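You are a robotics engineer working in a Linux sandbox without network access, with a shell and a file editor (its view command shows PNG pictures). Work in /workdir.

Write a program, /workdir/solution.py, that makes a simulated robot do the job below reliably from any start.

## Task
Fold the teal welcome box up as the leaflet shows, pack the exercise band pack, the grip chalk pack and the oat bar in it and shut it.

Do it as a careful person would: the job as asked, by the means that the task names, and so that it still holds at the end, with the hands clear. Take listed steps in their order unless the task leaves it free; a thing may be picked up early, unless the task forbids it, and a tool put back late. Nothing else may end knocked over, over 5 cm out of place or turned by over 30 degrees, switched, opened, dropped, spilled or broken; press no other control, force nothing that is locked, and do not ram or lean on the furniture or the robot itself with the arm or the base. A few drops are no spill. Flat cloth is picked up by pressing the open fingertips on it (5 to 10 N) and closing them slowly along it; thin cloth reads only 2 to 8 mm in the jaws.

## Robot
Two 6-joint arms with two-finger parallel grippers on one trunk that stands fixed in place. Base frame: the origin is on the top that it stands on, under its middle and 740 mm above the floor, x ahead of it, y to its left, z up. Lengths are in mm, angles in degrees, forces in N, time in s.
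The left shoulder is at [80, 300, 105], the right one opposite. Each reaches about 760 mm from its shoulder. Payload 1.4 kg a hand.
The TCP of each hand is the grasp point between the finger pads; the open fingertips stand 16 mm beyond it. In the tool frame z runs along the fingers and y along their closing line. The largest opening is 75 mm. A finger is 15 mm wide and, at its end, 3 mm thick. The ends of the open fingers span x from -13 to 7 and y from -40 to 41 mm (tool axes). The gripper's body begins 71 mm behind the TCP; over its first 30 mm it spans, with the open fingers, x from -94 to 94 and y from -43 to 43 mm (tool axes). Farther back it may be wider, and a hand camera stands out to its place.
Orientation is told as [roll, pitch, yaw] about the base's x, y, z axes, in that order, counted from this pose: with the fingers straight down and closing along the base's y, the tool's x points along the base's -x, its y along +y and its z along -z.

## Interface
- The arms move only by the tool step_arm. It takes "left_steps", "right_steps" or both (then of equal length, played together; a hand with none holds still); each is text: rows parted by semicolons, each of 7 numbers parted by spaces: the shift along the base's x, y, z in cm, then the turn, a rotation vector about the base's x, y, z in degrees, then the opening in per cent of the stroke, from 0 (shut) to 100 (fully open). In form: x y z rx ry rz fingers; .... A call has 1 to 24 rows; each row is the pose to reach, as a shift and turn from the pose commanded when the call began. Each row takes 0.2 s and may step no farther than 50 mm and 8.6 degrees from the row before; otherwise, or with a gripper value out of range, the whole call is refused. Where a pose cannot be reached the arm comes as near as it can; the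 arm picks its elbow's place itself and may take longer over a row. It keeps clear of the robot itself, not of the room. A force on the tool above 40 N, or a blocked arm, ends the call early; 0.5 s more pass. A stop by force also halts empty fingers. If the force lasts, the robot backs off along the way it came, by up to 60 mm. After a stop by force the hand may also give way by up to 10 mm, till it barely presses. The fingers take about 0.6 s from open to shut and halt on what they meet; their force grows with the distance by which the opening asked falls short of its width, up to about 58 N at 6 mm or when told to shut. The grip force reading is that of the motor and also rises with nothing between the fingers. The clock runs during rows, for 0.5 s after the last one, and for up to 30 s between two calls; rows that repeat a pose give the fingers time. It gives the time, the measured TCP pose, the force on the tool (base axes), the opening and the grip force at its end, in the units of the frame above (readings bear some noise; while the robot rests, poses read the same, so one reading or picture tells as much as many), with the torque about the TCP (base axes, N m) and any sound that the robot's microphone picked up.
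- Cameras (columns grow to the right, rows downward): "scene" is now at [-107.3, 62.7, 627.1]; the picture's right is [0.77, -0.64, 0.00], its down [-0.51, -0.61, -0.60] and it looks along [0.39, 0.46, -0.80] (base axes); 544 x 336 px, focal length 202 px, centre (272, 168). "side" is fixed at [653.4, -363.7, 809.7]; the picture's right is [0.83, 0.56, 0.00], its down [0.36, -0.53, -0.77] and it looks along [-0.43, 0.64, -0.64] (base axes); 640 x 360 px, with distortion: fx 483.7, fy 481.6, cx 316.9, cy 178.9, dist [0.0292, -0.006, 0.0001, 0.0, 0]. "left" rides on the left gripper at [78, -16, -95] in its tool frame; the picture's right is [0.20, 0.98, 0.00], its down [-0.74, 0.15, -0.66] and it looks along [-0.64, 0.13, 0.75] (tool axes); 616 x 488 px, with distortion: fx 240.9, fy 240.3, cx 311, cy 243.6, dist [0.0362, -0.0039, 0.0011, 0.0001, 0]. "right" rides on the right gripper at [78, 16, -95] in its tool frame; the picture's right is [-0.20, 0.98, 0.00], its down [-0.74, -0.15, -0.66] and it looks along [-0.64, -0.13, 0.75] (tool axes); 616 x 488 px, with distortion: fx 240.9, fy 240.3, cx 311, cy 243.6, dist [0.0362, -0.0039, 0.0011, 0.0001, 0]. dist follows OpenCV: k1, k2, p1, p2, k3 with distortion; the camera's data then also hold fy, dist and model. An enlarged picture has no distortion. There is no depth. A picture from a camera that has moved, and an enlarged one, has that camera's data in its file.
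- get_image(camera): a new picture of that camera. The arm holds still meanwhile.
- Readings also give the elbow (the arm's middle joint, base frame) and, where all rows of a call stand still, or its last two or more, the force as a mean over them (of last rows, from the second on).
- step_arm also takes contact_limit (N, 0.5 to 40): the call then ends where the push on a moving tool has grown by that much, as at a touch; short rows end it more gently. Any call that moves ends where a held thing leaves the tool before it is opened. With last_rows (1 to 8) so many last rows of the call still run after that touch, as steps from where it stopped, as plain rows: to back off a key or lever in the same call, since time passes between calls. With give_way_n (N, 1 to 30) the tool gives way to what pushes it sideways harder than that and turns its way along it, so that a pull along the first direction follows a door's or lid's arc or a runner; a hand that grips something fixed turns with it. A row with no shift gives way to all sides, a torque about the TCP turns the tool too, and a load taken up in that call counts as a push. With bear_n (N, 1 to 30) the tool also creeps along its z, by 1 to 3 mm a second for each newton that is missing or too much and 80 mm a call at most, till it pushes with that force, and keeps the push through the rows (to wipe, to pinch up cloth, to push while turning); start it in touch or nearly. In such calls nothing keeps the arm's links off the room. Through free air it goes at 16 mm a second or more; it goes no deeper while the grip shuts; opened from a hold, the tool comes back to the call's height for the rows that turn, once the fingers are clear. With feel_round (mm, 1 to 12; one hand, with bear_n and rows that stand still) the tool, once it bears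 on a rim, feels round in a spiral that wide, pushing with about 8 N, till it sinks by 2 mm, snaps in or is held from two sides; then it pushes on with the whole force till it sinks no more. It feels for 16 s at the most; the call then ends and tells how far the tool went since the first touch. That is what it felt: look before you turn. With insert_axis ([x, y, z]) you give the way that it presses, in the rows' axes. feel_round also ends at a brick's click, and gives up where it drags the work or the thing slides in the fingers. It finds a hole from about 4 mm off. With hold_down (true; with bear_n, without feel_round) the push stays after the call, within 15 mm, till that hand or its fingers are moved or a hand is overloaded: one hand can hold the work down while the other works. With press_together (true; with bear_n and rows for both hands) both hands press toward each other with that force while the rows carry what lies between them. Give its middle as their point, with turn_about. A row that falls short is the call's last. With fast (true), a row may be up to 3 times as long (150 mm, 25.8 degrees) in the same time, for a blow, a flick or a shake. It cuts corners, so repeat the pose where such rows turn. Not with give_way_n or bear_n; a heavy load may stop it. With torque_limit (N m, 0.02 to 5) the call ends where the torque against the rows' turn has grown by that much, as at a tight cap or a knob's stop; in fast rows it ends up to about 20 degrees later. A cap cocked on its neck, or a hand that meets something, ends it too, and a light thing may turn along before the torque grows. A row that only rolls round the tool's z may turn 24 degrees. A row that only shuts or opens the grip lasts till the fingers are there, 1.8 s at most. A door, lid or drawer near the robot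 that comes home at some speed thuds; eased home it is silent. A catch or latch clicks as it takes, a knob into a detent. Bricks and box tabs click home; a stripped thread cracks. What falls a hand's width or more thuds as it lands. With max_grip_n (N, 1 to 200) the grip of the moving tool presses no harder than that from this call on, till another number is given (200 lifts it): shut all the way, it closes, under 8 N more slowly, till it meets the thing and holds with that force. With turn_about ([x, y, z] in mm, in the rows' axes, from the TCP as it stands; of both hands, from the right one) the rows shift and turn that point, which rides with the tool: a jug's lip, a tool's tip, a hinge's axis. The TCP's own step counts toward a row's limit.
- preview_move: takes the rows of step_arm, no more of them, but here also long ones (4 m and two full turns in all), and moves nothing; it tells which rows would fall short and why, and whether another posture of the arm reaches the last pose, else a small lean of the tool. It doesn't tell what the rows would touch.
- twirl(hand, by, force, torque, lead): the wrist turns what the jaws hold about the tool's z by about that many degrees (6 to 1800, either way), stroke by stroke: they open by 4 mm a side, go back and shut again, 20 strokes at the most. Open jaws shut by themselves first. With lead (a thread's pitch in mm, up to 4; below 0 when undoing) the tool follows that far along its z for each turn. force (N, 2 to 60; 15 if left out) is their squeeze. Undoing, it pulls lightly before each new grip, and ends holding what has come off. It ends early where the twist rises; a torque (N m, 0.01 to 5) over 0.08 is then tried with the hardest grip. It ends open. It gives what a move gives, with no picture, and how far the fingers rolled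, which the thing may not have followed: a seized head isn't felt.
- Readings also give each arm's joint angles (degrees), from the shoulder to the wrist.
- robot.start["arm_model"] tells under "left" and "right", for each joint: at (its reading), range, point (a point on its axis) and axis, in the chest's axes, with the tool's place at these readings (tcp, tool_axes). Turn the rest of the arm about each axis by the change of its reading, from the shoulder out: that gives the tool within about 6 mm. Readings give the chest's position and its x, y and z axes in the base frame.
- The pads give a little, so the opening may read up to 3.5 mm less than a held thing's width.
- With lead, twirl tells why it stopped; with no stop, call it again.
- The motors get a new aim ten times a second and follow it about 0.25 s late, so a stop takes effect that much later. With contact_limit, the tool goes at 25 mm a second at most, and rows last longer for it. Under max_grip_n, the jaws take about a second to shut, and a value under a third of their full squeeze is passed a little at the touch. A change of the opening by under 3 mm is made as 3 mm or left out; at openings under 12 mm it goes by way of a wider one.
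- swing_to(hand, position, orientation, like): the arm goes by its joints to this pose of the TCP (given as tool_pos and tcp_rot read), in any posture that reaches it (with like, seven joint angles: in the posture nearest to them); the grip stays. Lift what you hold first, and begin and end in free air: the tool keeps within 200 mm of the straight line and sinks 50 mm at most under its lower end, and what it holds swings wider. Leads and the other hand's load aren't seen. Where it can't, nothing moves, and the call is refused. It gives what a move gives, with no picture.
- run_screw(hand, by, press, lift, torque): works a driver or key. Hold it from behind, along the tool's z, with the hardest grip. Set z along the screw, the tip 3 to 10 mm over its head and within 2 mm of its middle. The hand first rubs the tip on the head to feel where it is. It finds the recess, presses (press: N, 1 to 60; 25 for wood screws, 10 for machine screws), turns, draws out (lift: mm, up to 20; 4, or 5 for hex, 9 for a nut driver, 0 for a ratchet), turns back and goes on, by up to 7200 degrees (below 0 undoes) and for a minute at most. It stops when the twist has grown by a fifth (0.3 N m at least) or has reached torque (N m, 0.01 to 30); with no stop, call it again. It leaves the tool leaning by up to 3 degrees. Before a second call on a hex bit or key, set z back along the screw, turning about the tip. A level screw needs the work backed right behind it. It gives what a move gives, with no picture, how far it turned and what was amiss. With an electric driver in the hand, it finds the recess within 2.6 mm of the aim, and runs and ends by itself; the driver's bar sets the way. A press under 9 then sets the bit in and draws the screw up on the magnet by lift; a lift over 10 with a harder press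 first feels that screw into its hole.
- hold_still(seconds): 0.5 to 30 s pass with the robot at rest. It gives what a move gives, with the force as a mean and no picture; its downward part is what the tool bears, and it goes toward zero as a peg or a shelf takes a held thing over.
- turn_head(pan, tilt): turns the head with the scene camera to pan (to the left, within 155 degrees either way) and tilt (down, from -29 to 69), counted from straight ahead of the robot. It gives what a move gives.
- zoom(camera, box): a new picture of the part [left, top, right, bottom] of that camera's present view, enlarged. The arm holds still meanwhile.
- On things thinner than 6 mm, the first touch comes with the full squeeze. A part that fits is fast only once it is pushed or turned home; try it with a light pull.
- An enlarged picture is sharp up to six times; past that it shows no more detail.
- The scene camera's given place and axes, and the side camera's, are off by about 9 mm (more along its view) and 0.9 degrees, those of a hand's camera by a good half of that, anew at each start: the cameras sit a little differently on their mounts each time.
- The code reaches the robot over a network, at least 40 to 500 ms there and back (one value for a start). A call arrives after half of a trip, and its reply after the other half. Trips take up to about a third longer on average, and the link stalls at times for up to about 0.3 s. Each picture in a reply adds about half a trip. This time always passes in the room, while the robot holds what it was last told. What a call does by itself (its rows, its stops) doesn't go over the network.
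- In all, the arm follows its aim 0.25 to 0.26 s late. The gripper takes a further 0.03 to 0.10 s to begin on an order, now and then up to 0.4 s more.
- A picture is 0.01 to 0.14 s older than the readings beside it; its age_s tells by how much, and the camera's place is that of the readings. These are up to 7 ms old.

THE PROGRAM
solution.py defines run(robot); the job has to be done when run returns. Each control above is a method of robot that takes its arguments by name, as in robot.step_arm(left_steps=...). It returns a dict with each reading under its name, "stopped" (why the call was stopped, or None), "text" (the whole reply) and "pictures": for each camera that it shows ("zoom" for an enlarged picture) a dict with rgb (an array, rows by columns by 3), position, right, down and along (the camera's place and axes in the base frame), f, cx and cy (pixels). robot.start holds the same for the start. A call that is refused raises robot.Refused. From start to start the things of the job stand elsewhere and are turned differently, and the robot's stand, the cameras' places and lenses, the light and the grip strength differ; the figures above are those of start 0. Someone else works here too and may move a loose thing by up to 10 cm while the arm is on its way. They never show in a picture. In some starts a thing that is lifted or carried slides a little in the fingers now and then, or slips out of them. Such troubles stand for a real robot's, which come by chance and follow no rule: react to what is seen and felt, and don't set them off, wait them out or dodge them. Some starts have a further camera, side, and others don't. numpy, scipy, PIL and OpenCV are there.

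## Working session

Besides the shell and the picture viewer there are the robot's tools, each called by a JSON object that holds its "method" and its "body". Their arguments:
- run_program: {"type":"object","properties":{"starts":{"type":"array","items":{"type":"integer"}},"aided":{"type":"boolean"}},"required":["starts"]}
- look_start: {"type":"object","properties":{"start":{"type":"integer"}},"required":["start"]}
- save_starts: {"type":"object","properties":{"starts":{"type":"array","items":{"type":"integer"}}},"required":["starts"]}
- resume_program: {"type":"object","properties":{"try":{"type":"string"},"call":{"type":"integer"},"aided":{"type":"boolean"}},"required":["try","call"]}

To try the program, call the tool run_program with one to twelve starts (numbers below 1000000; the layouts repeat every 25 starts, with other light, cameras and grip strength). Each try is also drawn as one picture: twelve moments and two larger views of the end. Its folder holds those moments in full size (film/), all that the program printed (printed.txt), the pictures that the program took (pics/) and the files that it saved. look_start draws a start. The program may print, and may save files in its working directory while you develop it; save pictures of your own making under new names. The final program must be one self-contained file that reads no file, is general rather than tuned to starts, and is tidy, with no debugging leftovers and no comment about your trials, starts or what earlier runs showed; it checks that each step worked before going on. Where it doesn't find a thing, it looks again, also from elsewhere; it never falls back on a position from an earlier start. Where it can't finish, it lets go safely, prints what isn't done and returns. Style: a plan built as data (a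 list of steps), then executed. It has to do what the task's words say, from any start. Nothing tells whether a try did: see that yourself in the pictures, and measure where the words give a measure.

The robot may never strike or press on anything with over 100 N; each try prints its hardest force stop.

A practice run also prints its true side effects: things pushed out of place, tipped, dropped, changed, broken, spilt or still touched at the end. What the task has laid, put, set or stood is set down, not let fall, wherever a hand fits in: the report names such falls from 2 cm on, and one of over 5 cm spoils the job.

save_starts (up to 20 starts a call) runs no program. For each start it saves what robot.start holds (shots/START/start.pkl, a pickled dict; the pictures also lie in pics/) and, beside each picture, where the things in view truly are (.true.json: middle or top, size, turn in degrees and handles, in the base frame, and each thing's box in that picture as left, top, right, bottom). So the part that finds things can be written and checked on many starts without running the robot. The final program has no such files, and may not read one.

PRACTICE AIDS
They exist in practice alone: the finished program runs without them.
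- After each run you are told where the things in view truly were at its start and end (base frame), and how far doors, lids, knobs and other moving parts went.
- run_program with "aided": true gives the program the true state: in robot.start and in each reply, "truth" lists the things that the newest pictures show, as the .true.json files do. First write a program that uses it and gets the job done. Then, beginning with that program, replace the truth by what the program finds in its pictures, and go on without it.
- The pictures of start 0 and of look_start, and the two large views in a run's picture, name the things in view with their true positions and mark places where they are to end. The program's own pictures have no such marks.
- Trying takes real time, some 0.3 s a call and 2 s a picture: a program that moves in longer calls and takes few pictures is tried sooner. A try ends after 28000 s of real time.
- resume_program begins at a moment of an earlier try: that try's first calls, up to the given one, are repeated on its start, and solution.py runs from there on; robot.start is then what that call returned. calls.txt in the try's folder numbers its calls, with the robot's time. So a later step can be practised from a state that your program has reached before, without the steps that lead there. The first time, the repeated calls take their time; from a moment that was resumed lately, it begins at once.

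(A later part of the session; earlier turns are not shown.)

```bash
cd /workdir && cat src/c_vis.py
```

```text
# ----------------------------------------------------------------- the blank
# Box axes: origin under the middle of the floor, x toward the lid, z up.

EAR = [(57.5, 85), (57.5, 130.5), (61, 134.2), (94, 134.2), (108.5, 109.5), (109.5, 85)]
FRONT_EAR = [(-x, y) for x, y in EAR]
WING = [(114.5, 77.2), (117, 87), (123, 96), (132, 105), (143, 114), (160, 125), (193, 125), (210, 77.2)]
NOTCH = [(-101, 0), (-102.5, 5.5), (-106, 9.3), (-111.5, 11)]
TUCK_END = [(216, 72), (250, 72), (259, 69.6), (265.6, 63), (268, 54), (268, 0)]
HALF_OUTLINE = [
    NOTCH + [(-111.5, 85)] + FRONT_EAR[:0:-1],
    [(-55.5, 136), (-55.5, 146.3), (-51.5, 146.3), (-48.5, 208), (-39, 208)], [(-18, 208), (18, 208)],
    [(39, 208), (48.5, 208), (51.5, 146.3), (55.5, 146.3), (55.5, 136)],
    EAR[1:], WING[1:] + [(216, 77.2)] + TUCK_END,
    [(-17, 79), (-17, 83.6), (-39.5, 83.6), (-39.5, 79), (-17, 79)],
    [(17, 79), (39.5, 79), (39.5, 83.6), (17, 83.6), (17, 79)]]


def box_panels():
    """Each panel's parent, a point on its crease, the crease's axis, and its outline in the flat blank."""
    def both(half):
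        return half + [(x, -y) for x, y in half[::-1] if y]

    panels = {"floor": (None, (0, 0), EY, both([(-54, 88.3), (54, 88.3)])),
              "front": ("floor", (-54, 0), EY, both(NOTCH + [(-111.5, 85), (-54, 85)])),
              "back": ("floor", (54, 0), -EY, both([(54, 85), (112.2, 85)])),
              "lid": ("back", (112.2, 0), -EY, both([(112.2, 77.2), (216, 77.2)])),
              "tuck": ("lid", (216, 0), -EY, both(TUCK_END))}
    for h, s in SIGN.items():
        for name, parent, outline in (
                ("front ear", "front", FRONT_EAR), ("back ear", "back", EAR), ("wing", "lid", WING),
                ("wall", "floor", [(-55.5, 88.3), (-55.5, 146.3), (55.5, 146.3), (55.5, 88.3)]),
                ("top", h + " wall", [(-51.5, 146.3), (-51.5, 153.1), (51.5, 153.1), (51.5, 146.3)]),
                ("inner", h + " top", [(-51.5, 153.1), (-48.5, 208), (48.5, 208), (51.5, 153.1)])):
            panels[f"{h} {name}"] = (parent, (0, s * outline[0][1]), s * EX, [(x, s * y) for x, y in outline])
    return panels


PANELS = box_panels()


def panel_pose(name, folds):
    """The turn and shift that take a panel from the flat blank to where it is with creases bent by folds."""
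    parent, point, axis, _ = PANELS[name]
    if parent is None:
        return np.eye(3), np.zeros(3)
    (A, t), R, pivot = panel_pose(parent, folds), rot(axis * folds.get(name, 0)), vec(*point, 1.5)
    return A @ R, A @ (pivot - R @ pivot) + t


def on_panel(name, folds, *P):
    R, t = panel_pose(name, folds)
    return R @ vec(*P) + t


def flat_outline():
    """Points along the cut edges of the flat blank, with their outward normals."""
    points, normals = [], []
    for line in HALF_OUTLINE:
        for a, b in zip(np.array(line, float), np.array(line[1:], float)):
            n, t = max(1, round(np.linalg.norm(b - a) / 5)), unit(b - a)
            for k in range(n):
                for s in (1, -1):
                    points.append([*((a + (b - a) * (k + 0.5) / n) * [1, s]), 3])
                    normals.append([-t[1], t[0] * s, 0])
    return np.array(points), np.array(normals)


FLAT_POINTS, FLAT_NORMALS = flat_outline()


def panel_rims():
    """Each panel's mask, and points round both its faces with their outward normals and whether the edge is cut."""
    masks, rims = {}, {}
    for name, (_, _, _, outline) in PANELS.items():
        outline = np.array(outline, float)
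        masks[name] = cv2.fillPoly(np.zeros((1200, 1200), np.uint8), [np.round(outline * 2 + 600).astype(np.int32)], 1)
        turning = np.sign(cv2.contourArea(outline.astype(np.float32), True))
        rim = []
        for a, b in zip(outline, np.roll(outline, -1, 0)):
            n, t = max(1, round(np.linalg.norm(b - a) / 5)), unit(b - a) * turning
            rim += [[*(a + (b - a) * (k + 0.5) / n), z, t[1], -t[0], 0] for k in range(n) for z in (0, 3)]
        rims[name] = np.array(rim)
    return masks, rims


MASKS, RIMS = panel_rims()
OUTSIDE = {name: cv2.distanceTransform(1 - mask, cv2.DIST_L2, 5) / 2 for name, mask in MASKS.items()}


@lru_cache
def hand_points(hand, gap):
    """Points on a hand's surface, in tool axes from the fingertips. A finger is a triangle with its straight edge at +x."""
    def block(*spans):
        return np.stack(np.meshgrid(*[np.linspace(a, b, int((b - a) / 12) + 2) for a, b in spans]), -1).reshape(-1, 3)

    fingers = []
    for z in (0, 5, 10, 16, 22, 29, 36, 44, 52, 60, 68, 78):
        wide, thick = np.interp(z, (0, 8, 52, 68), (5, 13, 60, 93)), np.interp(z, (0, 20, 30, 65), (2.5, 5.5, 9, 27))
        fingers += [(x, s * (gap / 2 + y), -z) for s in (1, -1) for y in (0, thick) for x in np.linspace(-wide, 7, int(wide / 12) + 2)]
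    motor = [(31 * cosd(a) - 43, 31 * sind(a), -z) for a in range(0, 360, 24) for z in range(110, 215, 13)]
    side = -18 * SIGN[hand]
    stalk = [(x, side * x / 85 + y, x / 12 - z) for x in range(-10, 80, 10) for y in (-6, 6) for z in (132, 143)]
    return np.vstack([fingers, block((-93, 7), (-45, 45), (-103, -79)), block((-92, -70), (-17, 17), (-127, -110)), motor,
                      stalk, block((74, 106), (side - 15, side + 15), (-143, -111))])


def card_room(points, folds):
    """The least distance from points in box axes to the card."""
    least = np.inf
    for name in PANELS:
        R, t = panel_pose(name, folds)
        P = (points - t) @ R
        inside = np.clip(P[:, :2], -299, 299)
        u, v = (inside * 2 + 600.5).astype(int).T
        least = min(least, np.hypot(OUTSIDE[name][v, u] + np.abs(P[:, :2] - inside).max(1), P[:, 2] - 1.5).min() - 1.5)
    return least


def first_card(origin, points, poses):
    """For rays through points: how far along each the first card lies (1 at the point), and whether it shows a face."""
    near, face = np.full(len(points), np.inf), np.zeros(len(points), bool)
    for name, (R, t) in poses.items():
        o, d = (origin - t) @ R, (points - origin) @ R
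        for z in (0, 3):
            s = (z - o[2]) / np.where(np.abs(d[:, 2]) < 1e-6, 1e-6, d[:, 2])
            u, v = np.clip((o[:2] + s[:, None] * d[:, :2]) * 2 + 600.5, 0, 1199).astype(int).T
            hit = (MASKS[name][v, u] > 0) & (s > 0) & (s < near)
            near[hit], face[hit] = s[hit], (o[2] > 1.5) == (z == 3)
    return near, face


def rim_points(folds, chosen=None):
    """The rim points of the folded box and their normals and tangents, all or only the chosen."""
    parts = []
    for name, rim in RIMS.items():
        R, t = panel_pose(name, folds)
        parts.append(np.hstack([rim[:, :3] @ R.T + t, rim[:, 3:] @ R.T, np.cross(EZ, rim[:, 3:]) @ R.T]))
    parts = np.vstack(parts)
    return np.split(parts if chosen is None else parts[chosen], 3, axis=1)


def in_sight(cam, P):
    d, uv = P - cam["position"], project(cam, P)
    return (d @ cam["along"] > 0.45 * np.linalg.norm(d, axis=1)) & (uv > 2).all(1) & (uv < vec(*cam["rgb"].shape[1::-1]) - 2).all(1)


def seen_rims(cam, folds, balls):
    """Which rim points show as an edge of the teal, with no ball of the arms before them."""
    poses, origin = {name: panel_pose(name, folds) for name in PANELS}, cam["position"]
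    P, N, T = rim_points(folds)
    rays = (P - origin) / np.linalg.norm(P - origin, axis=1)[:, None]
    out = np.cross(rays, T)
    slant = (out * N).sum(1)
    out *= (np.sign(slant) / np.linalg.norm(out, axis=1))[:, None]
    near, face = first_card(origin, P - N * 1.0, poses)
    seen = face & (np.abs(near - 1) < 0.002) & first_card(origin, P - out * 3, poses)[1] & in_sight(cam, P)
    for step in (0.9, 1.8):
        seen &= ~first_card(origin, P + out * step, poses)[1]
    for *middle, radius in balls:
        d = vec(*middle) - origin
        along = rays @ d
        seen &= (d @ d - along ** 2 > (radius + 4) ** 2) | (along > np.linalg.norm(P - origin, axis=1) + radius)
    return np.nonzero(seen)[0]


def teal_maps(rgb):
    """How teal each pixel is, whether it counts as card, and its brightness."""
    r, g, b = cv2.split(cv2.GaussianBlur(rgb.astype(np.float32), (0, 0), 0.7))
    total, teal = r + g + b + 12, (g + b) / 2 - r
    share = 2 * teal / total * (((b - g) / total < 0.2) & ((g - b) / total < 0.13))
    counts = np.histogram(share, np.linspace(0.16, 0.28, 7))[0]
    valley = 0.17 + 0.02 * np.nonzero(counts <= 1.6 * counts.min())[0].max()
    return teal, (share > valley).astype(np.float32), total / 3


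def find_edges(maps, cam, P, N, T, span):
    """For outline points P with normals N and tangents T, the nearest place across the outline where the card ends."""
    teal, card, light = maps
    uv = project(cam, P)
    t = project(cam, P + T * 0.5) - uv
    n = np.column_stack([t[:, 1], -t[:, 0]])
    n /= np.linalg.norm(n, axis=1)[:, None] + 1e-9
    n *= np.sign(((project(cam, P + N * 0.5) - uv) * n).sum(1))[:, None]
    ok = in_sight(cam, P)
    s = np.arange(-span - 3, span + 3.1, 0.5)
    grid = np.where(ok[:, None, None], uv[:, None] + n[:, None] * s[None, :, None], 0)
    T, C, L = sample(teal, grid), sample(card, grid) > 0.5, sample(light, grid)
    hit = np.zeros(C.shape, bool)
    hit[:, 6:-7] = C[:, 6:-7] & ~C[:, 7:-6] & C[:, 2:-11] & ~C[:, 10:-3]
    nearest = np.where(hit, np.abs(s), 1e3).argmin(1)
    ok &= hit.any(1)
    off = np.zeros(len(P))
    for i in np.nonzero(ok)[0]:
        j = nearest[i]
        a = T[i, j - 6:j + 8]
        half = (a[:4].mean() + a[-4:].min()) / 2
        k = np.argmax(a < half)
        hidden = a[-4:].min() > -3 and L[i, j + 6] < 0.8 * L[i, j - 5]
        if np.isnan(a).any() or hidden or k == 0:
            ok[i] = False
        else:
            off[i] = s[j - 7 + k] + 0.5 * (a[k - 1] - half) / (a[k - 1] - a[k])
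    return ok, uv + n * off[:, None], n


def fit_outline(cam, place, spread, spans):
    """Fit a picture to the flat blank. place(x) gives the camera in box axes for parameters x.

    Returns x, its information matrix, and the count of outline points that agree."""
    maps, x, spread = teal_maps(cam["rgb"]), np.zeros(len(spread)), np.asarray(spread, float)
    for span in spans:
        ok, found, n = find_edges(maps, place(x), FLAT_POINTS, FLAT_NORMALS, np.cross(EZ, FLAT_NORMALS), span)

        def miss(x):
            return ((project(place(x), FLAT_POINTS[ok]) - found[ok]) * n[ok]).sum(1)

        scale = max(0.5, span / 5)
        for _ in range(4):
            r = miss(x)
            jac = np.column_stack([(miss(x + d) - r) / 0.01 for d in np.eye(len(x)) * 0.01])
            w = 1 / (1 + (r / scale) ** 2) / scale ** 2 / (4 if span > 6 else 1)
            info = jac.T @ (jac * w[:, None])
            x = x - np.linalg.solve(info + np.diag(spread ** -2), jac.T @ (w * r) + x / spread ** 2)
    return x, info, int((np.abs(miss(x)) < 1).sum())


def fit_box(cam, box, folds, spread, balls, spans):
    """Fit the box's place and the angles of the creases named in spread to a picture.

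    Returns the place, the angles, and the counts of the rim points that agree and of those that should show."""
    maps, names = teal_maps(cam["rgb"]), list(spread)[1:]
    spread = np.r_[spread["box"], [spread[n] for n in names]]
    x = np.zeros(len(spread))

    def state(x):
        return in_box(cam, box + x[:3]), {**folds, **{n: folds.get(n, 0) + v for n, v in zip(names, x[3:])}}

    for span in spans:
        view, bent = state(x)
        R = rot_z(-box[2] - x[2])
        seen = seen_rims(view, bent, np.column_stack([(balls[:, :3] - [*(box + x[:3])[:2], 0]) @ R.T, balls[:, 3]]))
        ok, found, n = find_edges(maps, view, *rim_points(bent, seen), span)

        def miss(x):
            view, bent = state(x)
            return ((project(view, rim_points(bent, seen[ok])[0]) - found[ok]) * n[ok]).sum(1)

        scale = max(0.7, span / 5)
        jac = np.column_stack([(miss(x + d) - miss(x)) / 0.01 for d in np.eye(len(x)) * 0.01])
        for _ in range(4):
            r = miss(x)
            w = 1 / (1 + (r / scale) ** 2) / scale ** 2 / 4
            info = jac.T @ (jac * w[:, None]) + np.diag(spread ** -2.0)
            x = x - np.linalg.solve(info, jac.T @ (w * r) + x / spread ** 2)
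    return box + x[:3], state(x)[1], (np.abs(miss(x)) < 1.5).sum(), len(seen)


def in_box(cam, box):
    """The camera in the axes of a box that stands at (x, y, yaw)."""
    R = rot_z(-box[2])
    return placed(cam, R @ (cam["position"] - [box[0], box[1], 0]), R @ cam_axes(cam))


def search_blank(cam):
    """Rough (x, y, yaw) of the flat blank: the turn and shift that best cover the teal on the table."""
    cell, x0, y0, n = 4.0, -200.0, -400.0, (190, 290)
    X, Y = np.meshgrid(x0 + cell * np.arange(n[0]), y0 + cell * np.arange(n[1]), indexing="ij")
    uv = project(cam, np.dstack([X, Y, X * 0 + 3]))
    teal, card, light = (np.nan_to_num(sample(m, uv)) for m in teal_maps(cam["rgb"]))
    evidence = (card - (teal < -0.12 * light)).astype(np.float32)
    half = np.array([p for line in HALF_OUTLINE[:6] for p in line], float)
    shape = np.vstack([half, half[::-1] * [1, -1]])
    best, r = (0, None), 76
    padded = np.pad(evidence, r)
    for yaw in range(-180, 180, 3):
        model = np.zeros((2 * r + 1, 2 * r + 1), np.float32)
        cv2.fillPoly(model, [np.round((shape @ rot_z(yaw)[:2, :2].T)[:, ::-1] / cell + r).astype(np.int32)], 1)
        score = cv2.matchTemplate(padded, 2 * model - cv2.dilate(model, np.ones((9, 9))), cv2.TM_CCORR) / model.sum()
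        i, j = np.unravel_index(score.argmax(), score.shape)
        if score[i, j] > best[0]:
            best = (score[i, j], vec(x0 + cell * i, y0 + cell * j, yaw))
    return best[1] if best[0] > 0.45 else None


def panel_outlines(folds):
    return [np.array([on_panel(name, folds, *p, 1.5) for p in panel[3]]) for name, panel in PANELS.items()]


def silhouette(cam, box, outlines):
    shape, view = np.zeros(cam["rgb"].shape[:2], np.uint8), in_box(cam, box)
    for outline in outlines:
        cv2.fillPoly(shape, [np.round(project(view, outline) - 0.5).astype(np.int32)], 1)
    return shape


def mismatch(cam, box, folds, balls):
    """The area, in mm at the box, of the patches that are teal but not box, or box but not teal and not behind an arm."""
    card, shape = teal_maps(cam["rgb"])[1] > 0, silhouette(cam, box, panel_outlines(folds))
    hidden, pixel = np.zeros_like(shape), np.linalg.norm(cam["position"] - [*box[:2], 30]) / cam["f"]
    for *middle, radius in balls:
        depth = (vec(*middle) - cam["position"]) @ cam["along"]
        if depth > radius:
            cv2.circle(hidden, project(cam, middle).astype(int).tolist(), int((radius + 6) * cam["f"] / depth), 1, -1)
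    wrong = np.where(card, 1 - shape, shape * (1 - hidden))
    return cv2.erode(wrong, np.ones((int(4 / pixel) + 1,) * 2)).sum() * pixel ** 2


def search_box(cam, box, folds):
    """Rough (x, y, yaw) of a partly folded box that has been moved: where its silhouette best covers the teal."""
    card, outlines = teal_maps(cam["rgb"])[1].astype(np.uint8), panel_outlines(folds)

    def overlap(place):
        shape = silhouette(cam, place, outlines)
        return (shape & card).sum() / ((shape | card).sum() + 1)

    for step, turn in ((45, 20), (20, 12), (9, 5), (4, 2)):
        box = max((box + vec(*k) * [step, step, turn] for k in product(range(-2, 3), repeat=3)), key=overlap)
    return box


def find_edge(cam):
    """The x of the table's far edge, where the colour steps along most of a line; or None."""
    xs = np.arange(240.0, 460)
    X, Y = np.meshgrid(xs, np.arange(-400.0, 401, 10), indexing="ij")
    uv = project(cam, np.dstack([X, Y, X * 0]))
    light = np.log(sample(cv2.GaussianBlur(cam["rgb"].astype(np.float32), (0, 0), 0.6), uv) + 8)
    light[sample(cv2.dilate(teal_maps(cam["rgb"])[1], np.ones((5, 5))), uv) > 0] = np.nan
    step = np.ma.median(np.ma.masked_invalid(np.linalg.norm(light[10:] - light[:-10], axis=2)), axis=1).filled(0)
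    step = np.convolve(step, np.ones(7) / 7, "same")
    return xs[5 + step.argmax()] if step.max() > 0.3 else None


def find_tip(cam, p, R, side):
    """The pixel of the apex of one open finger, seen against something lighter."""
    red = cv2.GaussianBlur(cam["rgb"][..., 0].astype(np.float32), (0, 0), 0.6)
    origin = project(cam, p + R @ [0, 39 * side, TIP])
    d = unit(origin - project(cam, p + R @ [0, 40 * side, -4])) * cam["f"] / 135
    across = vec(-d[1], d[0])
    A, B = np.meshgrid(np.arange(-26, 22, 0.1), np.arange(-22, 22, 0.1), indexing="ij")
    patch = np.nan_to_num(sample(red, origin + A[..., None] * d + B[..., None] * across))
    back, finger = np.median(patch[200:]), np.percentile(patch[:60], 8)
    dark = cv2.morphologyEx((patch < (finger + back) / 2).astype(np.uint8), cv2.MORPH_OPEN, np.ones((9, 9)))
    labels = cv2.connectedComponents(dark)[1]
    root = labels[:5][labels[:5] > 0]
    if not len(root) or back < 1.4 * finger:
        return None
    blob = labels == np.bincount(root).argmax()
    i = np.nonzero(blob.any(1))[0].max()
    if not 70 < i < 440 or blob[i - 20].sum() > 100:
        return None
    return origin + A[i, 0] * d + (B[0, 0] + 0.1 * np.nonzero(blob[i - 20:i - 5])[1].mean()) * across
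```

```bash
cd /workdir && cat src/d_cal.py src/e_act.py
```

```text
# --------------------------------------------------------------- calibration

APEX = vec(4.5, 39, 16.8)
HEAD_SPREAD = vec(7, 7, 11, 0.6, 0.6, 0.6)
# How far back, up and outward a hand may go at the ends of a swing.
LIFTS = [(0, 30, 0), (0, 60, 0), (0, 0, 60), (50, 30, 0), (0, 100, 0), (0, 60, 60), (70, 30, 70), (0, 100, 100), (0, 150, 0), (0, 150, 100)]
GAZES = [vec(250, 10, 20), vec(170, 250, 0), vec(200, -150, 0)]
SPANS = (45, 35, 25, 16, 10, 6, 4, 3, 3)


class Eyes(Body):
    """The cameras, and the errors of cameras and arms as measured on the flat blank."""

    def __init__(self, robot):
        super().__init__(robot)
        self.head_err = np.zeros(6)
        self.head = {k: v for k, v in robot.start["pictures"]["scene"].items() if k != "rgb"}
        self.head_size = vec(*robot.start["pictures"]["scene"]["rgb"].shape[1::-1])
        self.places = []      # (x, y, yaw) of the blank, each time it lay somewhere new
        self.views = []
        self.tips = {}        # for each hand, its camera and the pixels of its fingertips in several pictures
        self.edge = None      # the x of the table's far edge
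        self.leeway = 40      # the room that a swing keeps
        self.box = None
        self.folds = {}       # the angle of each crease

    def head_camera(self, given, err=None):
        e, A = self.head_err if err is None else err, cam_axes(given)
        return given["position"] + A @ e[:3], A @ rot(e[3:])

    def face(self, point):
        """Turn the head toward a point and return its whole picture."""
        d = point - vec(-120, 0, 620)
        self.note(self.robot.turn_head(pan=float(heading(d)), tilt=float(min(68, heading([np.hypot(*d[:2]), -d[2]])))))
        given = self.robot.get_image(camera="scene")["pictures"]["scene"]
        self.head = {k: v for k, v in given.items() if k != "rgb"}
        return placed(given, *self.head_camera(given))

    def close_up(self, point, half):
        """An enlarged head picture that reaches about half to each side of a point."""
        cam = placed(self.head, *self.head_camera(self.head))
        size = self.head_size * min(0.5, half * cam["f"] / ((point - cam["position"]) @ cam["along"]) / self.head_size[0])
        middle = np.clip(project(cam, point), size, self.head_size - size)
        given = self.robot.zoom(camera="scene", box=[int(v) for v in (*(middle - size), *(middle + size))])["pictures"]["zoom"]
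        return dict(placed(given, *self.head_camera(given)), given={k: v for k, v in given.items() if k != "rgb"})

    def hand_view(self, hand, box=None):
        arm = self.arms[hand]
        if box is None:
            given = self.robot.get_image(camera=hand)["pictures"][hand]
        else:
            given = self.robot.zoom(camera=hand, box=box)["pictures"]["zoom"]
        return placed(given, *arm.camera(way=arm.way))

    def see_tips(self, hand):
        """Measure where the open fingertips stand in the hand's own camera."""
        arm, lens = self.arms[hand], self.arms[hand].lens
        cam = placed(self.hand_view(hand, [int(lens["cx"] + d) if i % 2 == 0 else int(lens["cy"] + d)
                                           for i, d in enumerate((-125, -110, 125, 88))]), *arm.mount)
        found = [find_tip(cam, np.zeros(3), np.eye(3), side) for side in (1, -1)]
        if found[0] is not None and found[1] is not None and abs(np.linalg.norm(found[0] - found[1]) / cam["f"] - 0.575) < 0.08:
            del cam["rgb"]
            self.tips.setdefault(hand, (cam, []))[1].append(found)

    def add_view(self, source, cam, spread=(10, 10, 10, 3, 3, 3)):
        """Measure a camera's place against the flat blank and keep it for adjust."""
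        start = in_box(cam, self.box)
        x, info, agree = fit_outline(cam, lambda x: shifted(start, x), spread, SPANS)
        if agree < 70:
            return False
        found = shifted(start, x)
        floor = np.diag(vec(0.5, 0.5, 0.5, 0.12, 0.12, 0.12) ** 2) * (0.05 if source == "scene" else 1)
        weight = np.linalg.cholesky(np.linalg.inv(np.linalg.inv(info + 1e-3 * np.eye(6)) + floor)).T
        state = cam["given"] if source == "scene" else (self.arms[source].q, self.arms[source].way)
        self.views.append((source, state, len(self.places) - 1, found["position"], cam_axes(found), weight))
        return True

    def adjust(self):
        """Find the errors of head and arms, and the blank's places, that best explain all views."""
        n = len(ARM_SPREAD)
        spread = np.r_[HEAD_SPREAD, ARM_SPREAD, ARM_SPREAD]
        known = {}

        def split(x):
            e = x[:len(spread)] * spread
            return {"scene": e[:6], "left": e[6:6 + n], "right": e[6 + n:]}, x[len(spread):].reshape(-1, 3)

        def miss(x):
            errs, places = split(x)
            out = [x[:len(spread)]]
            for i, (source, state, k, p, A, weight) in enumerate(self.views):
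                key = (i, errs[source].tobytes(), places[k].tobytes())
                if key not in known:
                    at, axes = (self.head_camera(state, errs[source]) if source == "scene"
                                else self.arms[source].camera(state[0], errs[source], state[1]))
                    R = rot_z(-places[k][2])
                    turn = np.degrees(cv2.Rodrigues(R @ axes @ A.T)[0].ravel())
                    known[key] = weight @ np.r_[R @ (at - [*places[k][:2], 0]) - p, turn]
                out.append(known[key])
            for hand, (cam, found) in self.tips.items():
                e, (p, A) = errs[hand], self.arms[hand].mount
                seen = project(placed(cam, p + e[:3], rot(e[3:6]) @ A), [APEX, APEX * [1, -1, 1]])
                out.append(((seen - np.median(found, 0)) * 135 / cam["f"] / 0.3).ravel())
            return np.concatenate(out)

        x = np.r_[np.r_[self.head_err, self.arms["left"].err, self.arms["right"].err] / spread, np.ravel(self.places)]
        x = least_squares(miss, x, max_nfev=4).x
        fit = least_squares(miss, x, loss="soft_l1", f_scale=3, max_nfev=8)
        errs, places = split(fit.x)
        self.head_err, self.places, self.box = errs["scene"], list(places), places[-1].copy()
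        for h in HANDS:
            self.arms[h].err = errs[h]
        return fit

    def to_base(self, *P):
        """A point given in box axes."""
        return rot_z(self.box[2]) @ vec(*P).ravel() + [self.box[0], self.box[1], 0]

    def find_blank(self):
        """Find the flat blank and the table's edge with the head camera, and take the blank as lying in a new place."""
        for point in GAZES:
            cam = self.face(point)
            box = search_blank(cam)
            if box is None:
                continue
            self.box = box
            self.places.append(box)
            if not self.add_view("scene", self.close_up(self.to_base(50, 0, 0), 330)):
                self.places.pop()
                continue
            self.adjust()
            self.edge = find_edge(placed(cam, *self.head_camera(self.head))) or self.edge
            if self.edge:
                return
        raise Trouble("the flat box and the table's edge are not to be seen")

    def match(self, cam, box, spread, guesses):
        """Fit the box to a picture from each guess at its angles, and take the best fit if it is good.

        The first guess is what is expected, and holds unless the picture speaks against it."""
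        balls = np.vstack([part for arm in self.arms.values() for part in arm.spheres(arm.q)])
        fits = [fit_box(cam, box, {**self.folds, **guess}, spread, balls, SPANS[2:]) for guess in guesses]
        scores = [1.85 * agree - 0.85 * due - mismatch(cam, place, folds, balls) / 30 for place, folds, agree, due in fits]
        scores[0] += 8
        place, folds, agree, due = fits[np.argmax(scores)]
        seen(self, cam, box, spread, guesses, balls, fits, scores)
        if agree < max(25, 0.45 * due):
            return False
        self.box, self.folds = place, folds
        return True

    def observe(self, spread=None, guesses=({},), place=(8, 8, 3), at=(30, 0, 25), half=270):
        """Measure the box's place, and the creases named in spread, with the head camera."""
        box = self.box
        for point in GAZES:
            if self.match(self.close_up(rot_z(box[2]) @ at + [*box[:2], 0], half), box, {"box": place, **(spread or {})}, guesses):
                return
            box = search_box(self.face(point), box, {**self.folds, **guesses[0]})
        raise Trouble("the box is not to be seen as it should be")

    def postures(self, hand, count):
        """A number of well spread postures of an arm from which its camera sees much of the flat blank."""
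        arm, rng = self.arms[hand], np.random.default_rng(SIGN[hand] + 7)
        outline = FLAT_POINTS @ rot_z(self.box[2]).T + [*self.box[:2], 0]
        good = []
        for _ in range(4000):
            p = rng.uniform([170, -130, 60], [340, 190, 170]) * [1, SIGN[hand], 1]
            R = pointing(rng.uniform(-190, 40) * SIGN[hand], rng.uniform(0, 62), rng.uniform(-180, 180))
            cam = placed(arm.lens, p + R @ arm.mount[0], R @ arm.mount[1])
            u, v = project(cam, outline).T
            if ((u > 0) & (u < 2 * cam["cx"]) & (v > 0) & (v < cam["cy"] + 15)).sum() < 130 or cam["position"][2] < 100:
                continue
            q, miss = arm.reach(p + R[:, 2] * TIP, R)
            if miss < 0.5 and np.minimum(q - arm.lo, arm.hi - q).min() > 3 and min(self.clearance(hand, q), self.box_room(hand, q, 100)) > 45:
                good.append(q)
            if len(good) >= 80:
                break
        chosen = good[:1]
        while len(chosen) < min(count, len(good)):
            chosen.append(max(good, key=lambda q: min(np.linalg.norm((q - c) * [1.5, 1.5, 1, 1.5, 1.5, 0.7]) for c in chosen)))
        return chosen

    def survey(self, hand, count=12):
        """Look at the flat blank, and at the fingertips, from many postures of one arm."""
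        arm, chosen, taken = self.arms[hand], self.postures(hand, count), 0
        while chosen:
            q = chosen.pop(int(np.argmin([np.abs(c - arm.aim).max() for c in chosen])))
            if self.swing(hand, q, 100) is None and self.add_view(hand, self.hand_view(hand)):
                taken += 1
                if len(self.tips.get(hand, ((), ()))[1]) < 5:
                    self.see_tips(hand)
                if taken == 3:
                    self.adjust()
        if taken < 7 or hand not in self.tips:
            raise Trouble(f"the {hand} hand's camera does not show the flat box and the fingertips")
        self.adjust()

    def limb_room(self, hand, q, box):
        """Room between a wrist and forearm at joints q and a box that stands at (x, y, yaw)."""
        own, limbs = self.arms[hand].spheres(q)
        return card_room((np.vstack([own[-2:], limbs[-4:]])[:, :3] - [*box[:2], 0]) @ rot_z(box[2]), self.folds) - 36

    def box_room(self, hand, q, grip):
        """Room between an arm at joints q and the box or the table."""
        p, R = self.arms[hand].tip(q)
        points = hand_points(hand, 0.75 * grip) @ R.T + p
        least = np.where(points[:, 0] < (self.edge or np.inf) + 8, points[:, 2], 99).min()
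        if self.box is None:
            return least
        return min(least, card_room((points - [*self.box[:2], 0]) @ rot_z(self.box[2]), self.folds), self.limb_room(hand, q, self.box))

    def swing(self, hand, q, grip=None):
        """Go to joints q by the joints, arching the way as far as it takes to stay clear of the box and the robot."""
        arm, ways = self.arms[hand], []
        grip = arm.grip if grip is None else grip
        ends = [(arm.tip(joints)[0], self.box_room(hand, joints, g) - 2) for joints, g in ((arm.aim, arm.grip), (q, grip))]
        tight = min(15, *(self.clearance(hand, joints) - 1 for joints in (q, arm.aim)))

        def spare(joints, g):
            wanted = min(self.leeway, *(max(free, min(12, free + np.linalg.norm(arm.tip(joints)[0] - p) / 4)) for p, free in ends))
            return min(self.box_room(hand, joints, g) - wanted, self.clearance(hand, joints) - tight)

        def routes():
            drawn = [np.r_[joints[0], 5, 100, 72, 90, joints[5]] for joints in (arm.aim, q)]
            tucked = (q + arm.aim) / 2
            tucked[1:5] = 25, 72, 80, 90
            lifts = [vec(-back, out * SIGN[hand], up) for back, up, out in LIFTS]
            raised = [[arm.solve(p + lift, R, joints, 40.0)[0] for joints in (arm.aim, q) for p, R in [arm.tip(joints)]] for lift in lifts]
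            yield [arm.aim, q]
            for via, (first, last) in product(([], [tucked], drawn), raised):
                yield [arm.aim, first, *via, last, q]
            rng = np.random.default_rng(0)
            for _ in range(250):
                via = np.clip((q + arm.aim) / 2 + rng.normal(0, [25, 20, 25, 25, 20, 30]), arm.lo, arm.hi)
                if spare(via, max(grip, arm.grip)) > 0:
                    yield [arm.aim, raised[rng.integers(len(lifts))][0], via, raised[rng.integers(len(lifts))][1], q]

        for stations in routes():
            way = [row[0] for a, b in zip(stations, stations[1:]) for row in arm.arc(b, None, a)]
            rows = [(joints, arm.grip if k < len(way) // 2 else grip, np.zeros(3)) for k, joints in enumerate(way)]
            least = np.inf
            for k, (a, b) in enumerate(zip([arm.aim] + way, way)):
                wide = max(row[1] for row in rows[max(0, k - 3):k + 1])
                least = min(least, spare((a + b) / 2, wide), spare(b, wide))
                if ways and least < max(w[0] for w in ways):
                    break
            ways.append((least, rows))
            if least >= 0:
                break
        least, rows = max(ways, key=lambda way: way[0])
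        if least < 0: print('  tight swing', hand, least, [e[1] for e in ends], tight)
        if least < -10:
            raise Trouble(f"the {hand} arm finds no free way")
        return self.play(free=True, **{hand: rows})


# ------------------------------------------------------------------- motions

def press_spots():
    """Points of the flat blank that lie well inside its outline."""
    whole = cv2.morphologyEx(np.max(list(MASKS.values()), 0), cv2.MORPH_CLOSE, np.ones((15, 15)))
    inside = cv2.distanceTransform(whole, cv2.DIST_L2, 5) / 2
    return [vec(x, y) for x in range(-80, 250, 20) for y in range(-180, 181, 20) if inside[2 * y + 600, 2 * x + 600] > 22]


PRESS_SPOTS = press_spots()


def mirrored(A, side):
    """Tool axes as given, or for side -1 their mirror image."""
    return vec(1, side, 1)[:, None] * A * vec(1, side, 1)


class Hands(Eyes):
    """The basic motions."""

    side = 1

    def go(self, hand, p, R, grip=None):
        q, miss = self.arms[hand].reach(p, R)
        if miss > 8:
            raise Trouble(f"the {hand} arm does not reach {np.round(p)}")
        self.swing(hand, q, grip)

    def keyed(self, P, A, gap=None, push=(0, 0, 0)):
        """A pose for line, from a key in box axes. While side is -1, keys stand for their mirror image."""
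        mirror, B = vec(1, self.side, 1), rot_z(self.box[2])
        return self.to_base(P * mirror), B @ mirrored(A, self.side), None if gap is None else gap / 0.75, B @ (push * mirror)

    def felt(self, hand):
        """Where the fingertips are, in the axes of keyed."""
        return rot_z(-self.box[2]) @ (self.arms[hand].tip()[0] - [*self.box[:2], 0]) * [1, self.side, 1]

    def move(self, hand, *keys, step=20, **options):
        """Go along straight lines through keys: fingertips, axes and, if given, gap and push."""
        return self.play(**{hand: self.arms[hand].line([self.keyed(*key) for key in keys], step)}, **options)

    def go_to(self, hand, *key):
        self.go(hand, *self.keyed(*key)[:3])

    def park(self, *hands):
        for h in hands:
            self.go(h, vec(230, 335 * SIGN[h], 70), mirrored(pointing(-90, 0, 0), SIGN[h]))
            if np.abs(self.arms[h].q - self.arms[h].aim).max() > 1.2:
                print('ANCHOR',h,self.arms[h].q - self.arms[h].aim)
                self.anchor(h)

    def use(self, hand):
        """Take keys as meant for the left hand, and mirror them for the right."""
        self.side = SIGN[hand]

    def shove(self, goal):
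        """Press the flat blank with both hands and slide it to goal (x, y, yaw), if two good spots to press are found."""
        def spot(point, t, z=0):
            x, y, yaw = self.box + (goal - self.box) * t
            return rot_z(yaw) @ vec(*point, 0) + [x, y, z]

        def fits(hand, point):
            ways = [spot(point, t) for t in np.linspace(0, 1, 5)]
            return all(125 < x < self.edge - 33 and np.hypot(x - 60, y - 300 * SIGN[hand]) > 200 and -130 < y * SIGN[hand] < 400 for x, y, _ in ways)

        pairs = [(a, b) for a, b in product(*([p for p in PRESS_SPOTS if fits(h, p)] for h in HANDS))
                 if min((spot(a, t) - spot(b, t))[1] for t in (0, 1)) > 130 and np.linalg.norm(a - b) > 170]
        if not pairs:
            return False
        points = dict(zip(HANDS, max(pairs, key=lambda pair: np.linalg.norm(pair[0] - pair[1]))))
        n = int(max(np.linalg.norm(spot(p, 1) - spot(p, 0)) for p in points.values()) / 14) + 1
        axes = {h: mirrored(pointing(-90, 14, 0), SIGN[h]) for h in HANDS}
        for h in HANDS:
            self.go(h, spot(points[h], 0, 35), axes[h], 0)
        self.play(**{h: self.arms[h].line([(spot(p, 0, 10), axes[h]), (spot(p, 0, 1), axes[h], 0, -6 * EZ)], 8) for h, p in points.items()})
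        for k in range(0, n, 4):
            rows = {}
            for h, p in points.items():
                z, ts = self.arms[h].tip()[0][2], np.arange(k + 1, min(k + 4, n) + 1) / n
                rows[h] = self.arms[h].line([(spot(p, t, z), axes[h], 0, 4 * unit(spot(p, t) - spot(p, t - 0.01)) - 7 * EZ) for t in ts])
            if self.play(**rows):
                break
        self.play(**{h: self.arms[h].line([(p, axes[h]), (p + EZ * 50, axes[h])]) for h in HANDS for p in [self.arms[h].tip()[0]]})
        return True

    def lay_out(self, inside, within):
        """Slide the flat blank till it lies along the table's edge, with its middle so far inside of it."""
        for _ in range(12):
            self.find_blank()
            way = vec(self.edge - inside, 36, -90) - self.box
            way[2] = wrap(way[2])
            print(self.box, self.edge, self.robot.angles()[:40])
            if (np.abs(way) < within).all():
                return
            if not any(self.shove(self.box + way * part) for part in (1.1, 1, 0.8, 0.6, 0.4, 0.2)):
                break
            self.park(*HANDS)
        raise Trouble("the flat box does not slide into place")
```

```bash
cd /workdir && cat src/f_fold.py
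```

```text
# ------------------------------------------------------------------- folding

def other(hand):
    return "right" if hand == "left" else "left"


def ramp(a, start, end):
    return float(np.clip((a - start) / (end - start), 0, 1))


def between(table, a):
    """The row of a table, less its first column, where that column is a."""
    table = np.array(table, float)
    return [np.interp(a, table[:, 0], column) for column in table.T[1:]]


def touching(name, folds, point, A):
    """Where shut fingertips with axes A touch the outer face of a panel, those axes, and the face's inward normal."""
    R, t = panel_pose(name, folds)
    n = R @ EZ
    return R @ vec(*point, 0) + t - n * (6.5 * abs(n @ A[:, 0]) + 3 * abs(n @ A[:, 1])), A, n


def leaning(ahead, inward, camera):
    """Axes of fingers that point so many degrees toward +x and -y, with the camera at a heading."""
    azimuth = heading([ahead, -inward])
    return pointing(azimuth, np.hypot(ahead, inward), camera + 90 - azimuth)


def beside(P, A, gap):
    """The middle of the jaws when the tip of the finger on the -y side is at P."""
    return P + A[:, 1] * np.sign(A[1, 1]) * gap / 2


FRONT_GRIP = leaning(0, 28, 90)
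SIDE_GRIP = leaning(33, 0, 180)


class Folder(Hands):
    def pin(self, hand, P, A, force):
        """Hold the card down at P with the shut fingers."""
        arm = self.arms[hand]
        self.use(hand)
        self.go_to(hand, P + 42 * EZ, A, 0)
        self.move(hand, (P + 10 * EZ, A))
        self.trim(hand)
        self.move(hand, (P + EZ, A), (P, A, 0, -6 * EZ), step=5)
        for _ in range(5):
            lack = force - self.reply[hand + "_ft_force"][2]
            if lack < 2:
                break
            self.play(**{hand: [(arm.aim, arm.grip, arm.push - min(lack, 6) * EZ)]})

    def unpin(self, hand, height=60):
        arm = self.arms[hand]
        p, R = arm.tip()
        self.play(**{hand: arm.line([(p, R), (p + EZ * 12, R), (p + EZ * height - R[:, 2] * [20, 20, 0], R)])})

    def sweep(self, hand, way, angles, force, most=12, chunk=3):
        """Lead the fingertips along way(angle), which gives their place, their axes, the direction
        in which the card resists, and perhaps their gap and a push across the way.

        Each push grows with the fingertips' lag in its direction. Returns the first push as it is at the end."""
        def stiffness(direction):
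            direction = self.keyed(P, A, 0, direction)[3]
            return 1 / (direction @ self.arms[hand].give() @ direction)

        parts, share = [angles[k:k + chunk] for k in range(0, len(angles), chunk)], 1.0
        for k, part in enumerate(parts + [angles[-1:]] * 3):
            ways = [(*way(a), 0, 0)[:5] for a in part]
            stopped = self.move(hand, *[(P, A, gap, force * along + share * across) for P, A, along, gap, across in ways])
            P, A, along, _, across = ways[-1]
            lag = P - self.felt(hand)
            look(self,'sweep %d f%.1f s%.2f lag%.1f/%.1f'%(part[-1],force,share,lag@along,lag@unit(across) if np.any(across) else 0),[hand])
            if stopped:
                continue
            if k >= len(parts) - 1 and (lag @ along < 2 or force >= most):
                break
            force = float(np.clip(force + 0.8 * (lag @ along) * stiffness(along), 0, most))
            if np.any(across):
                share = float(np.clip(share + 0.6 * (lag @ across) * stiffness(unit(across)) / (across @ across), 0.5, 1.15))
        return force

    def follow(self, hand, way, angles):
        """Go along way(angle) without pushing."""
        self.move(hand, *[way(a)[:2] for a in angles])

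    def carry(self, goal):
        """Take the box by its front wall and bring it toward goal (x, y, yaw), as far as a wrist can turn."""
        start, turn, options = self.box.copy(), wrap(goal[2] - self.box[2]), []

        def held(box, y, roll, z=37):
            return rot_z(box[2]) @ vec(-54, y, z) + [*box[:2], 0], pointing(box[2], 0, roll)

        for hand, y, roll, by in [(h, y, r, t) for h in HANDS for y in (-32, 32) for r in (0, 180) for t in (turn, turn - 360 * np.sign(turn))]:
            arm, way = self.arms[hand], []
            q, miss = arm.reach(*held(start, y, roll, 77))
            for t in np.linspace(0, 1, 19) if miss < 7 else ():
                box = start + vec(*(goal[:2] - start[:2]), by) * t
                q, miss = arm.solve(*held(box, y, roll), q)
                if miss > 1 or abs(q[5]) > 110 or min(self.clearance(hand, q), self.limb_room(hand, q, box)) < 15:
                    break
                way.append(box)
            if way:
                options.append((abs(wrap(goal[2] - way[-1][2])) + np.linalg.norm(goal[:2] - way[-1][:2]) + abs(by) / 100, hand, y, roll, way))
        if not options:
            raise Trouble("no hand reaches the front wall")
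        _, hand, y, roll, way = min(options, key=lambda option: option[0])
        arm, (p, R) = self.arms[hand], held(start, y, roll, 22)
        aside = rot_z(start[2]) @ EX * min(0, 22 - 57.5 * cosd(self.folds["front"]))
        self.go(hand, p + aside + 55 * EZ, R, 100)
        self.play(**{hand: arm.line([(p + aside, R), (p, R, 45), (p + 5 * EZ, R, 25), (p + 11 * EZ, R, 0), (p + 12 * EZ, R, 0)])})
        self.play(**{hand: arm.line([held(box, y, roll, 34) for box in way], 14, 5)})
        self.box = way[-1].copy()
        p, R = held(self.box, y, roll, 34)
        self.play(**{hand: arm.line([(p, R, 20), (p, R, 60), (p, R, 100), (p, R, 100), (p - rot_z(self.box[2]) @ EX * 10 + 50 * EZ, R)])})
        self.park(hand)

    def dwell(self, seconds):
        """A crease that is held bent for a while springs back less."""
        self.note(self.robot.hold_still(seconds=seconds))

    def lift_front(self):
        """Lift the overhanging end of the front wall, so that it stays partly up."""
        A = pointing(0, 60, 0)

        def way(a):
            R, t = panel_pose("front", {"front": a})
            return R @ vec(-93 - 8 * ramp(a, 30, 70), 66, -3 - 11 * ramp(a, 30, 0)) + t, A, R @ EZ

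        self.use("left")
        self.go_to("left", vec(-138, 66, 25), A, 0)
        self.move("left", (vec(-132, 66, -20), A), (vec(-93, 66, -21), A))
        look(self,'under',['left'])
        self.sweep("left", way, np.arange(3, 118, 6), 3, 8)
        self.move("left", *[way(a)[:2] for a in range(105, 34, -10)], (vec(-115, 60, 32), A))
        self.folds["front"] = 60

    def lift_lid(self):
        """Lift the overhanging tuck, so that the back wall rises with the lid and stays partly up."""
        A = pointing(180, 60, 180)

        def way(a):
            R, t = panel_pose("tuck", {"back": a, "lid": min(a, 10)})
            return R @ vec(252, 62, 6 * ramp(a, 20, 60) - 9) + t, pointing(180, *between([(0, 60), (70, 58), (120, 40)], a), 180), R @ EZ

        self.use("left")
        self.go_to("right", vec(292, 62, 25), A, 0)
        self.move("right", (vec(288, 62, -26), A), (vec(252, 62, -24), A))
        self.sweep("right", way, np.arange(0, 115, 6), 1, 3)
        self.dwell(3)
        self.move("right", *[way(a)[:2] for a in range(105, 34, -10)], (vec(230, 40, 80), A))
        self.folds["back"] = 60

    def wall_way(self, wall, a):
        A = pointing(0, 62, 0) if wall == "front" else pointing(180, *between([(70, 62), (135, 42)], a), 180)
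        return touching(wall, {wall: a}, (-98, 18) if wall == "front" else (100, 0), A)

    def bend_wall(self, wall, hand):
        """Bend a wall that is partly up over as far as it goes."""
        self.use("left")
        P, A, _ = self.wall_way(wall, 50)
        self.go_to(hand, P * [1.4, 1, 1], A, 0)
        self.sweep(hand, lambda a: self.wall_way(wall, a), np.arange(51, 136, 6), 3, 7)
        self.folds[wall] = 135

    def let_up(self, **walls):
        """Let the walls that the hands hold bent rise again."""
        rows = {}
        for hand, wall in walls.items():
            P, A, _ = self.wall_way(wall, 55)
            keys = [(self.felt(hand), self.wall_way(wall, 135)[1])] + [self.wall_way(wall, a)[:2] for a in range(125, 54, -10)]
            rows[hand] = self.arms[hand].line([self.keyed(*key) for key in keys + [(P * [1.4, 1, 1.2], A)]])
            self.folds[wall] = 80
        self.play(**rows)

    def ear_way(self, wall, e):
        leans = {"front": [(45, -45, 30, 0), (80, -56, 35, -4), (125, -58, 34, -4), (150, -70, 27, -10)],
                 "back": [(-15, -124, 38, 34), (0, -106, 41, 16), (25, -90, 42, 0), (50, -63, 45, -27), (80, -45, 43, -45), (100, -43, 43, -45), (130, -27, 45, -48)]}
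        name = f"left {wall} ear"
        return touching(name, {wall: self.folds[wall], name: e}, (70 if wall == "back" else -70, 125), pointing(*between(leans[wall], e)))

    def fold_ear(self, wall, hand, until=160, seconds=10):
        """Push an ear round and hold it overbent."""
        def way(e):
            return self.ear_way(wall, e)

        self.use(hand)
        name = f"{hand} {wall} ear"
        start = self.folds.get(name, 0) - 22
        P, A, _ = way(start)
        self.go_to(hand, P - A[:, 2] * 45, A, 0)
        self.move(hand, (P, A))
        self.sweep(hand, way, np.linspace(start + 10, until, int((until - start) / 9)), 1.5, 5, 4)
        self.dwell(seconds)
        self.follow(hand, way, range(until - 10, 59, -10))
        P, A, _ = way(60)
        self.move(hand, (P - A[:, 2] * 50, A))
        self.folds[name] = 88

    def hold_front(self, hand):
        """Pinch the front wall, which stands it upright."""
        self.use(hand)
        A, P = FRONT_GRIP, on_panel("front", self.folds, -88, 51, 1.5)
        self.go_to(hand, P + [-6, 0, 0] - A[:, 2] * 50, A, 44)
        self.move(hand, (P + [-6, 0, -3], A), (P + [-3, 0, -3], A, 30), (P + [0, 0, -3], A, 15), *[(vec(-54.5, 51, 33), A, 0)] * 3)
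        if not 1 < self.gap(hand) < 5:
            raise Trouble("the front wall is not in the jaws")
        self.folds["front"] = 90

    def set_front(self, hand, height, force=0):
        """Lift the box by the pinched front wall, or press it on the table."""
        self.use(hand)
        key = vec(-54, 51, 33 + height), FRONT_GRIP, 0
        self.move(hand, key, *[(*key, -f * EZ) for f in (force / 4, force / 2)], step=8)
        if force:
            self.move(hand, (*key, -force * EZ))

    def release(self, hand, gap=50, height=50):
        """Stop pressing, open the jaws and draw the hand back."""
        arm = self.arms[hand]
        p, R = arm.tip()
        self.play(**{hand: arm.line([(p, R), (p, R, min(gap / 0.75, max(25, arm.grip))), *[(p, R, gap / 0.75)] * 2])}, max_grip_n=200)
        self.play(**{hand: arm.line([(p, R, gap / 0.75), (p - R[:, 2] * height, R)])})

    def lid_corner(self, angle, away=0):
        """Jaws astride the lid, just above its crease, while the back wall stands at an angle."""
        A = rot(-EY * (angle - 90)) @ pointing(-90, 62, 90)
        return on_panel("lid", {"back": angle}, 127, 66, 1.5) - A[:, 2] * away, A

    def hold_back(self, hand):
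        """Pinch the lid's lower corner, stand the back wall upright and press the box on the table."""
        self.use(hand)
        first = self.folds["back"]
        self.go_to(hand, *self.lid_corner(first, 70), 50)
        self.move(hand, self.lid_corner(first))
        self.trim(hand)
        look(self,'astride',[hand])
        self.move(hand, *[(*self.lid_corner(first), gap) for gap in (30, 15, 0, 0)])
        look(self,'pinch',[hand])
        if not 1 < self.gap(hand) < 5:
            raise Trouble("the lid is not in the jaws")
        self.move(hand, *[self.lid_corner(a) for a in np.linspace(first, 90, 6)], *[(*self.lid_corner(90), 0, -f * EZ) for f in (3, 6)])
        look(self,'upright',[hand])
        self.folds["back"] = 90

    def rise_way(self, w):
        """The back of the inner finger lifts the free edge of the side's flap."""
        R, t = panel_pose("left wall", {"left wall": w})
        ahead, inward, gap, under, back = between([(0, -10, 50, 0, 12, 10), (30, -5, 45, 0, 12, 9), (60, 10, 30, 20, 10, 5), (88, 20, 20, 60, 9, 2.5)], w)
        A = leaning(ahead, inward, 180)
        return beside(R @ vec(-18 * ramp(w, 90, 40), 208 - under, -back) + t, A, gap), A, R @ EZ, gap

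    def roll_way(self, a, wall=89):
        """The inner finger rolls the inner wall over, while the outer finger comes to hold the outer wall."""
        top = min(90, 0.62 * a)
        R, t = panel_pose("left inner", {"left wall": wall, "left top": top, "left inner": a - top})
        P = R @ vec(0, 198 + 6 * ramp(a, 60, 140), 0) + t + [-7 * ramp(a, 0, 80), 2.5 * max(0, cosd(a)), 0]
        ahead, inward, outer = between([(0, 20, 20, 150), (45, 28, 20, 116), (90, 33, 16, 104), (120, 33, 10, 93), (148, 33, 0, 90), (158, 33, 1, 89), (172, 33, 8, 89), (180, 33, 5, 89)], a)
        A, gap = leaning(ahead, inward, 180), min(70, (outer + 89 - wall - P[1]) / cosd(inward))
        return beside(P, A, gap), A, R @ EZ, gap

    def raise_side(self, hand):
        """Raise a side's flap. If it lies low, the other hand lifts the box, so that a finger gets under it."""
        start = max(9, self.folds.get(hand + " wall", 0) - 13)
        self.set_front(other(hand), 32 if start == 9 else 0)
        self.use(hand)
        P, A = self.rise_way(start)[:2]
        self.go_to(hand, P + [0, 35, 25], A, 0)
        self.move(hand, (P + [0, 30, 0], A))
        self.trim(hand)
        look(self,'before',[hand])
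        self.move(hand, (P, A))
        look(self,'under',[hand])
        self.set_front(other(hand), 0, 11)
        self.use(hand)
        look(self,'down',[hand])
        self.sweep(hand, self.rise_way, np.linspace(start + 3, 92, 16), 1.2, 2.5, 4)

    def regain_side(self, hand, curl, until):
        """Take hold of a flap that is partly rolled and has sprung outward, and stand it up again."""
        def way(t):
            P, A, n, gap = self.roll_way(curl + (until - curl) * t)
            lean, crease = EX * (self.folds[hand + " wall"] - 89) * (1 - t), vec(0, 88.3, 1.5)
            P, A = rot(lean) @ (beside(P, A, -gap) - crease) + crease, rot(lean * ramp(curl, 65, 110)) @ A
            return beside(P, A, gap), A, rot(lean) @ n, gap

        self.use(hand)
        P, A, n, gap = way(-0.2)
        self.go_to(hand, P - A[:, 2] * 45 - 5 * n, A, 72)
        self.move(hand, (P - 5 * n, A))
        look(self,'regain',[hand])
        self.sweep(hand, way, np.linspace(0, 1, 9), 2, 3)

    def roll_half(self, hand):
        self.use(hand)
        self.sweep(hand, self.roll_way, np.linspace(8, 92, 10), 2, 3, 5)

    def ease_side(self, hand):
        """Let the outer wall lean out a little, so that the back wall can pass its edge."""
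        self.use(hand)
        self.move(hand, *[(P, A, gap, 2.5 * n) for wall in (84, 79, 74) for P, A, n, gap in [self.roll_way(92, wall)]])

    def roll_home(self, hand, start=92, wall=89):
        self.use(hand)
        for part in np.linspace(start + 2, 180, 18).reshape(-1, 3):
            keys = [(P, A, gap, 2.5 * ramp(a, 170, 130) * n) for a in part for P, A, n, gap in [self.roll_way(a, wall + (89 - wall) * ramp(a, 88, 108))]]
            if self.move(hand, *keys):
                self.move(hand, keys[-1])
            look(self,'roll %d'%part[-1],[hand])
        for inward in (0, 10, 0, 12, 0):
            self.move(hand, *[(vec(-7, 85, 10), leaning(33, inward, 180), 0)] * 2, max_grip_n=200)
            look(self,'squeeze %d'%inward,[hand])
            if self.gap(hand) < 11 and not inward:
                break
        if not 7 < self.gap(hand) < 11:
            raise Trouble("the side wall does not go home")
        self.folds.update({hand + " wall": 90, hand + " top": 80, hand + " inner": 100})

    def clicked(self):
        return self.heard.count("click") >= 2

    def seat_side(self, hand):
        """Slide the gently shut jaws down the side wall, which draws its tabs into their slots, and let go."""
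        self.use(hand)
        arm, P, A = self.arms[hand], vec(-14, 85, 25), SIDE_GRIP
        if np.linalg.norm(self.felt(hand) - P) > 50:
            self.go_to(hand, P - A[:, 2] * 65, A, 36)
            self.move(hand, (P, A))
        for _ in range(3):
            self.move(hand, *[(self.felt(hand), A, 17)] * 2, (P, A), max_grip_n=200)
            look(self,'ajar',[hand])
            self.play(**{hand: [(arm.aim, 0, arm.push)]}, max_grip_n=3)
            for force in (4, 8, 12):
                self.move(hand, (P - 0.6 * force * EZ, A, 0, -force * EZ))
                look(self,'seat %d'%force,[hand])
                if self.clicked():
                    break
            self.move(hand, (self.felt(hand), A))
            if self.clicked():
                break
        self.move(hand, (self.felt(hand), A, 17), max_grip_n=200)
        self.release(hand, 40, 65)
        look(self,'let go',[hand])

    def press_side(self, hand):
        """Press on the top of a side wall till its tabs click home, which also squares the box."""
        self.use(hand)
        A, P = leaning(22, 0, 90), vec(0, 83, 61)
        self.go_to(hand, P + [-12, 0, 29], A, 0)
        self.move(hand, (P + 9 * EZ, A))
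        self.trim(hand)
        look(self,'above',[hand])
        for force in (4, 9, 15, 21):
            astray = (P - self.felt(hand)) * [1, 1, 0]
            self.move(hand, (P, A, 0, 0.4 * astray - force * EZ), step=5)
            look(self,'press %d'%force,[hand])
            if force >= 15 and self.clicked():
                break
        self.unpin(hand, 35)
```

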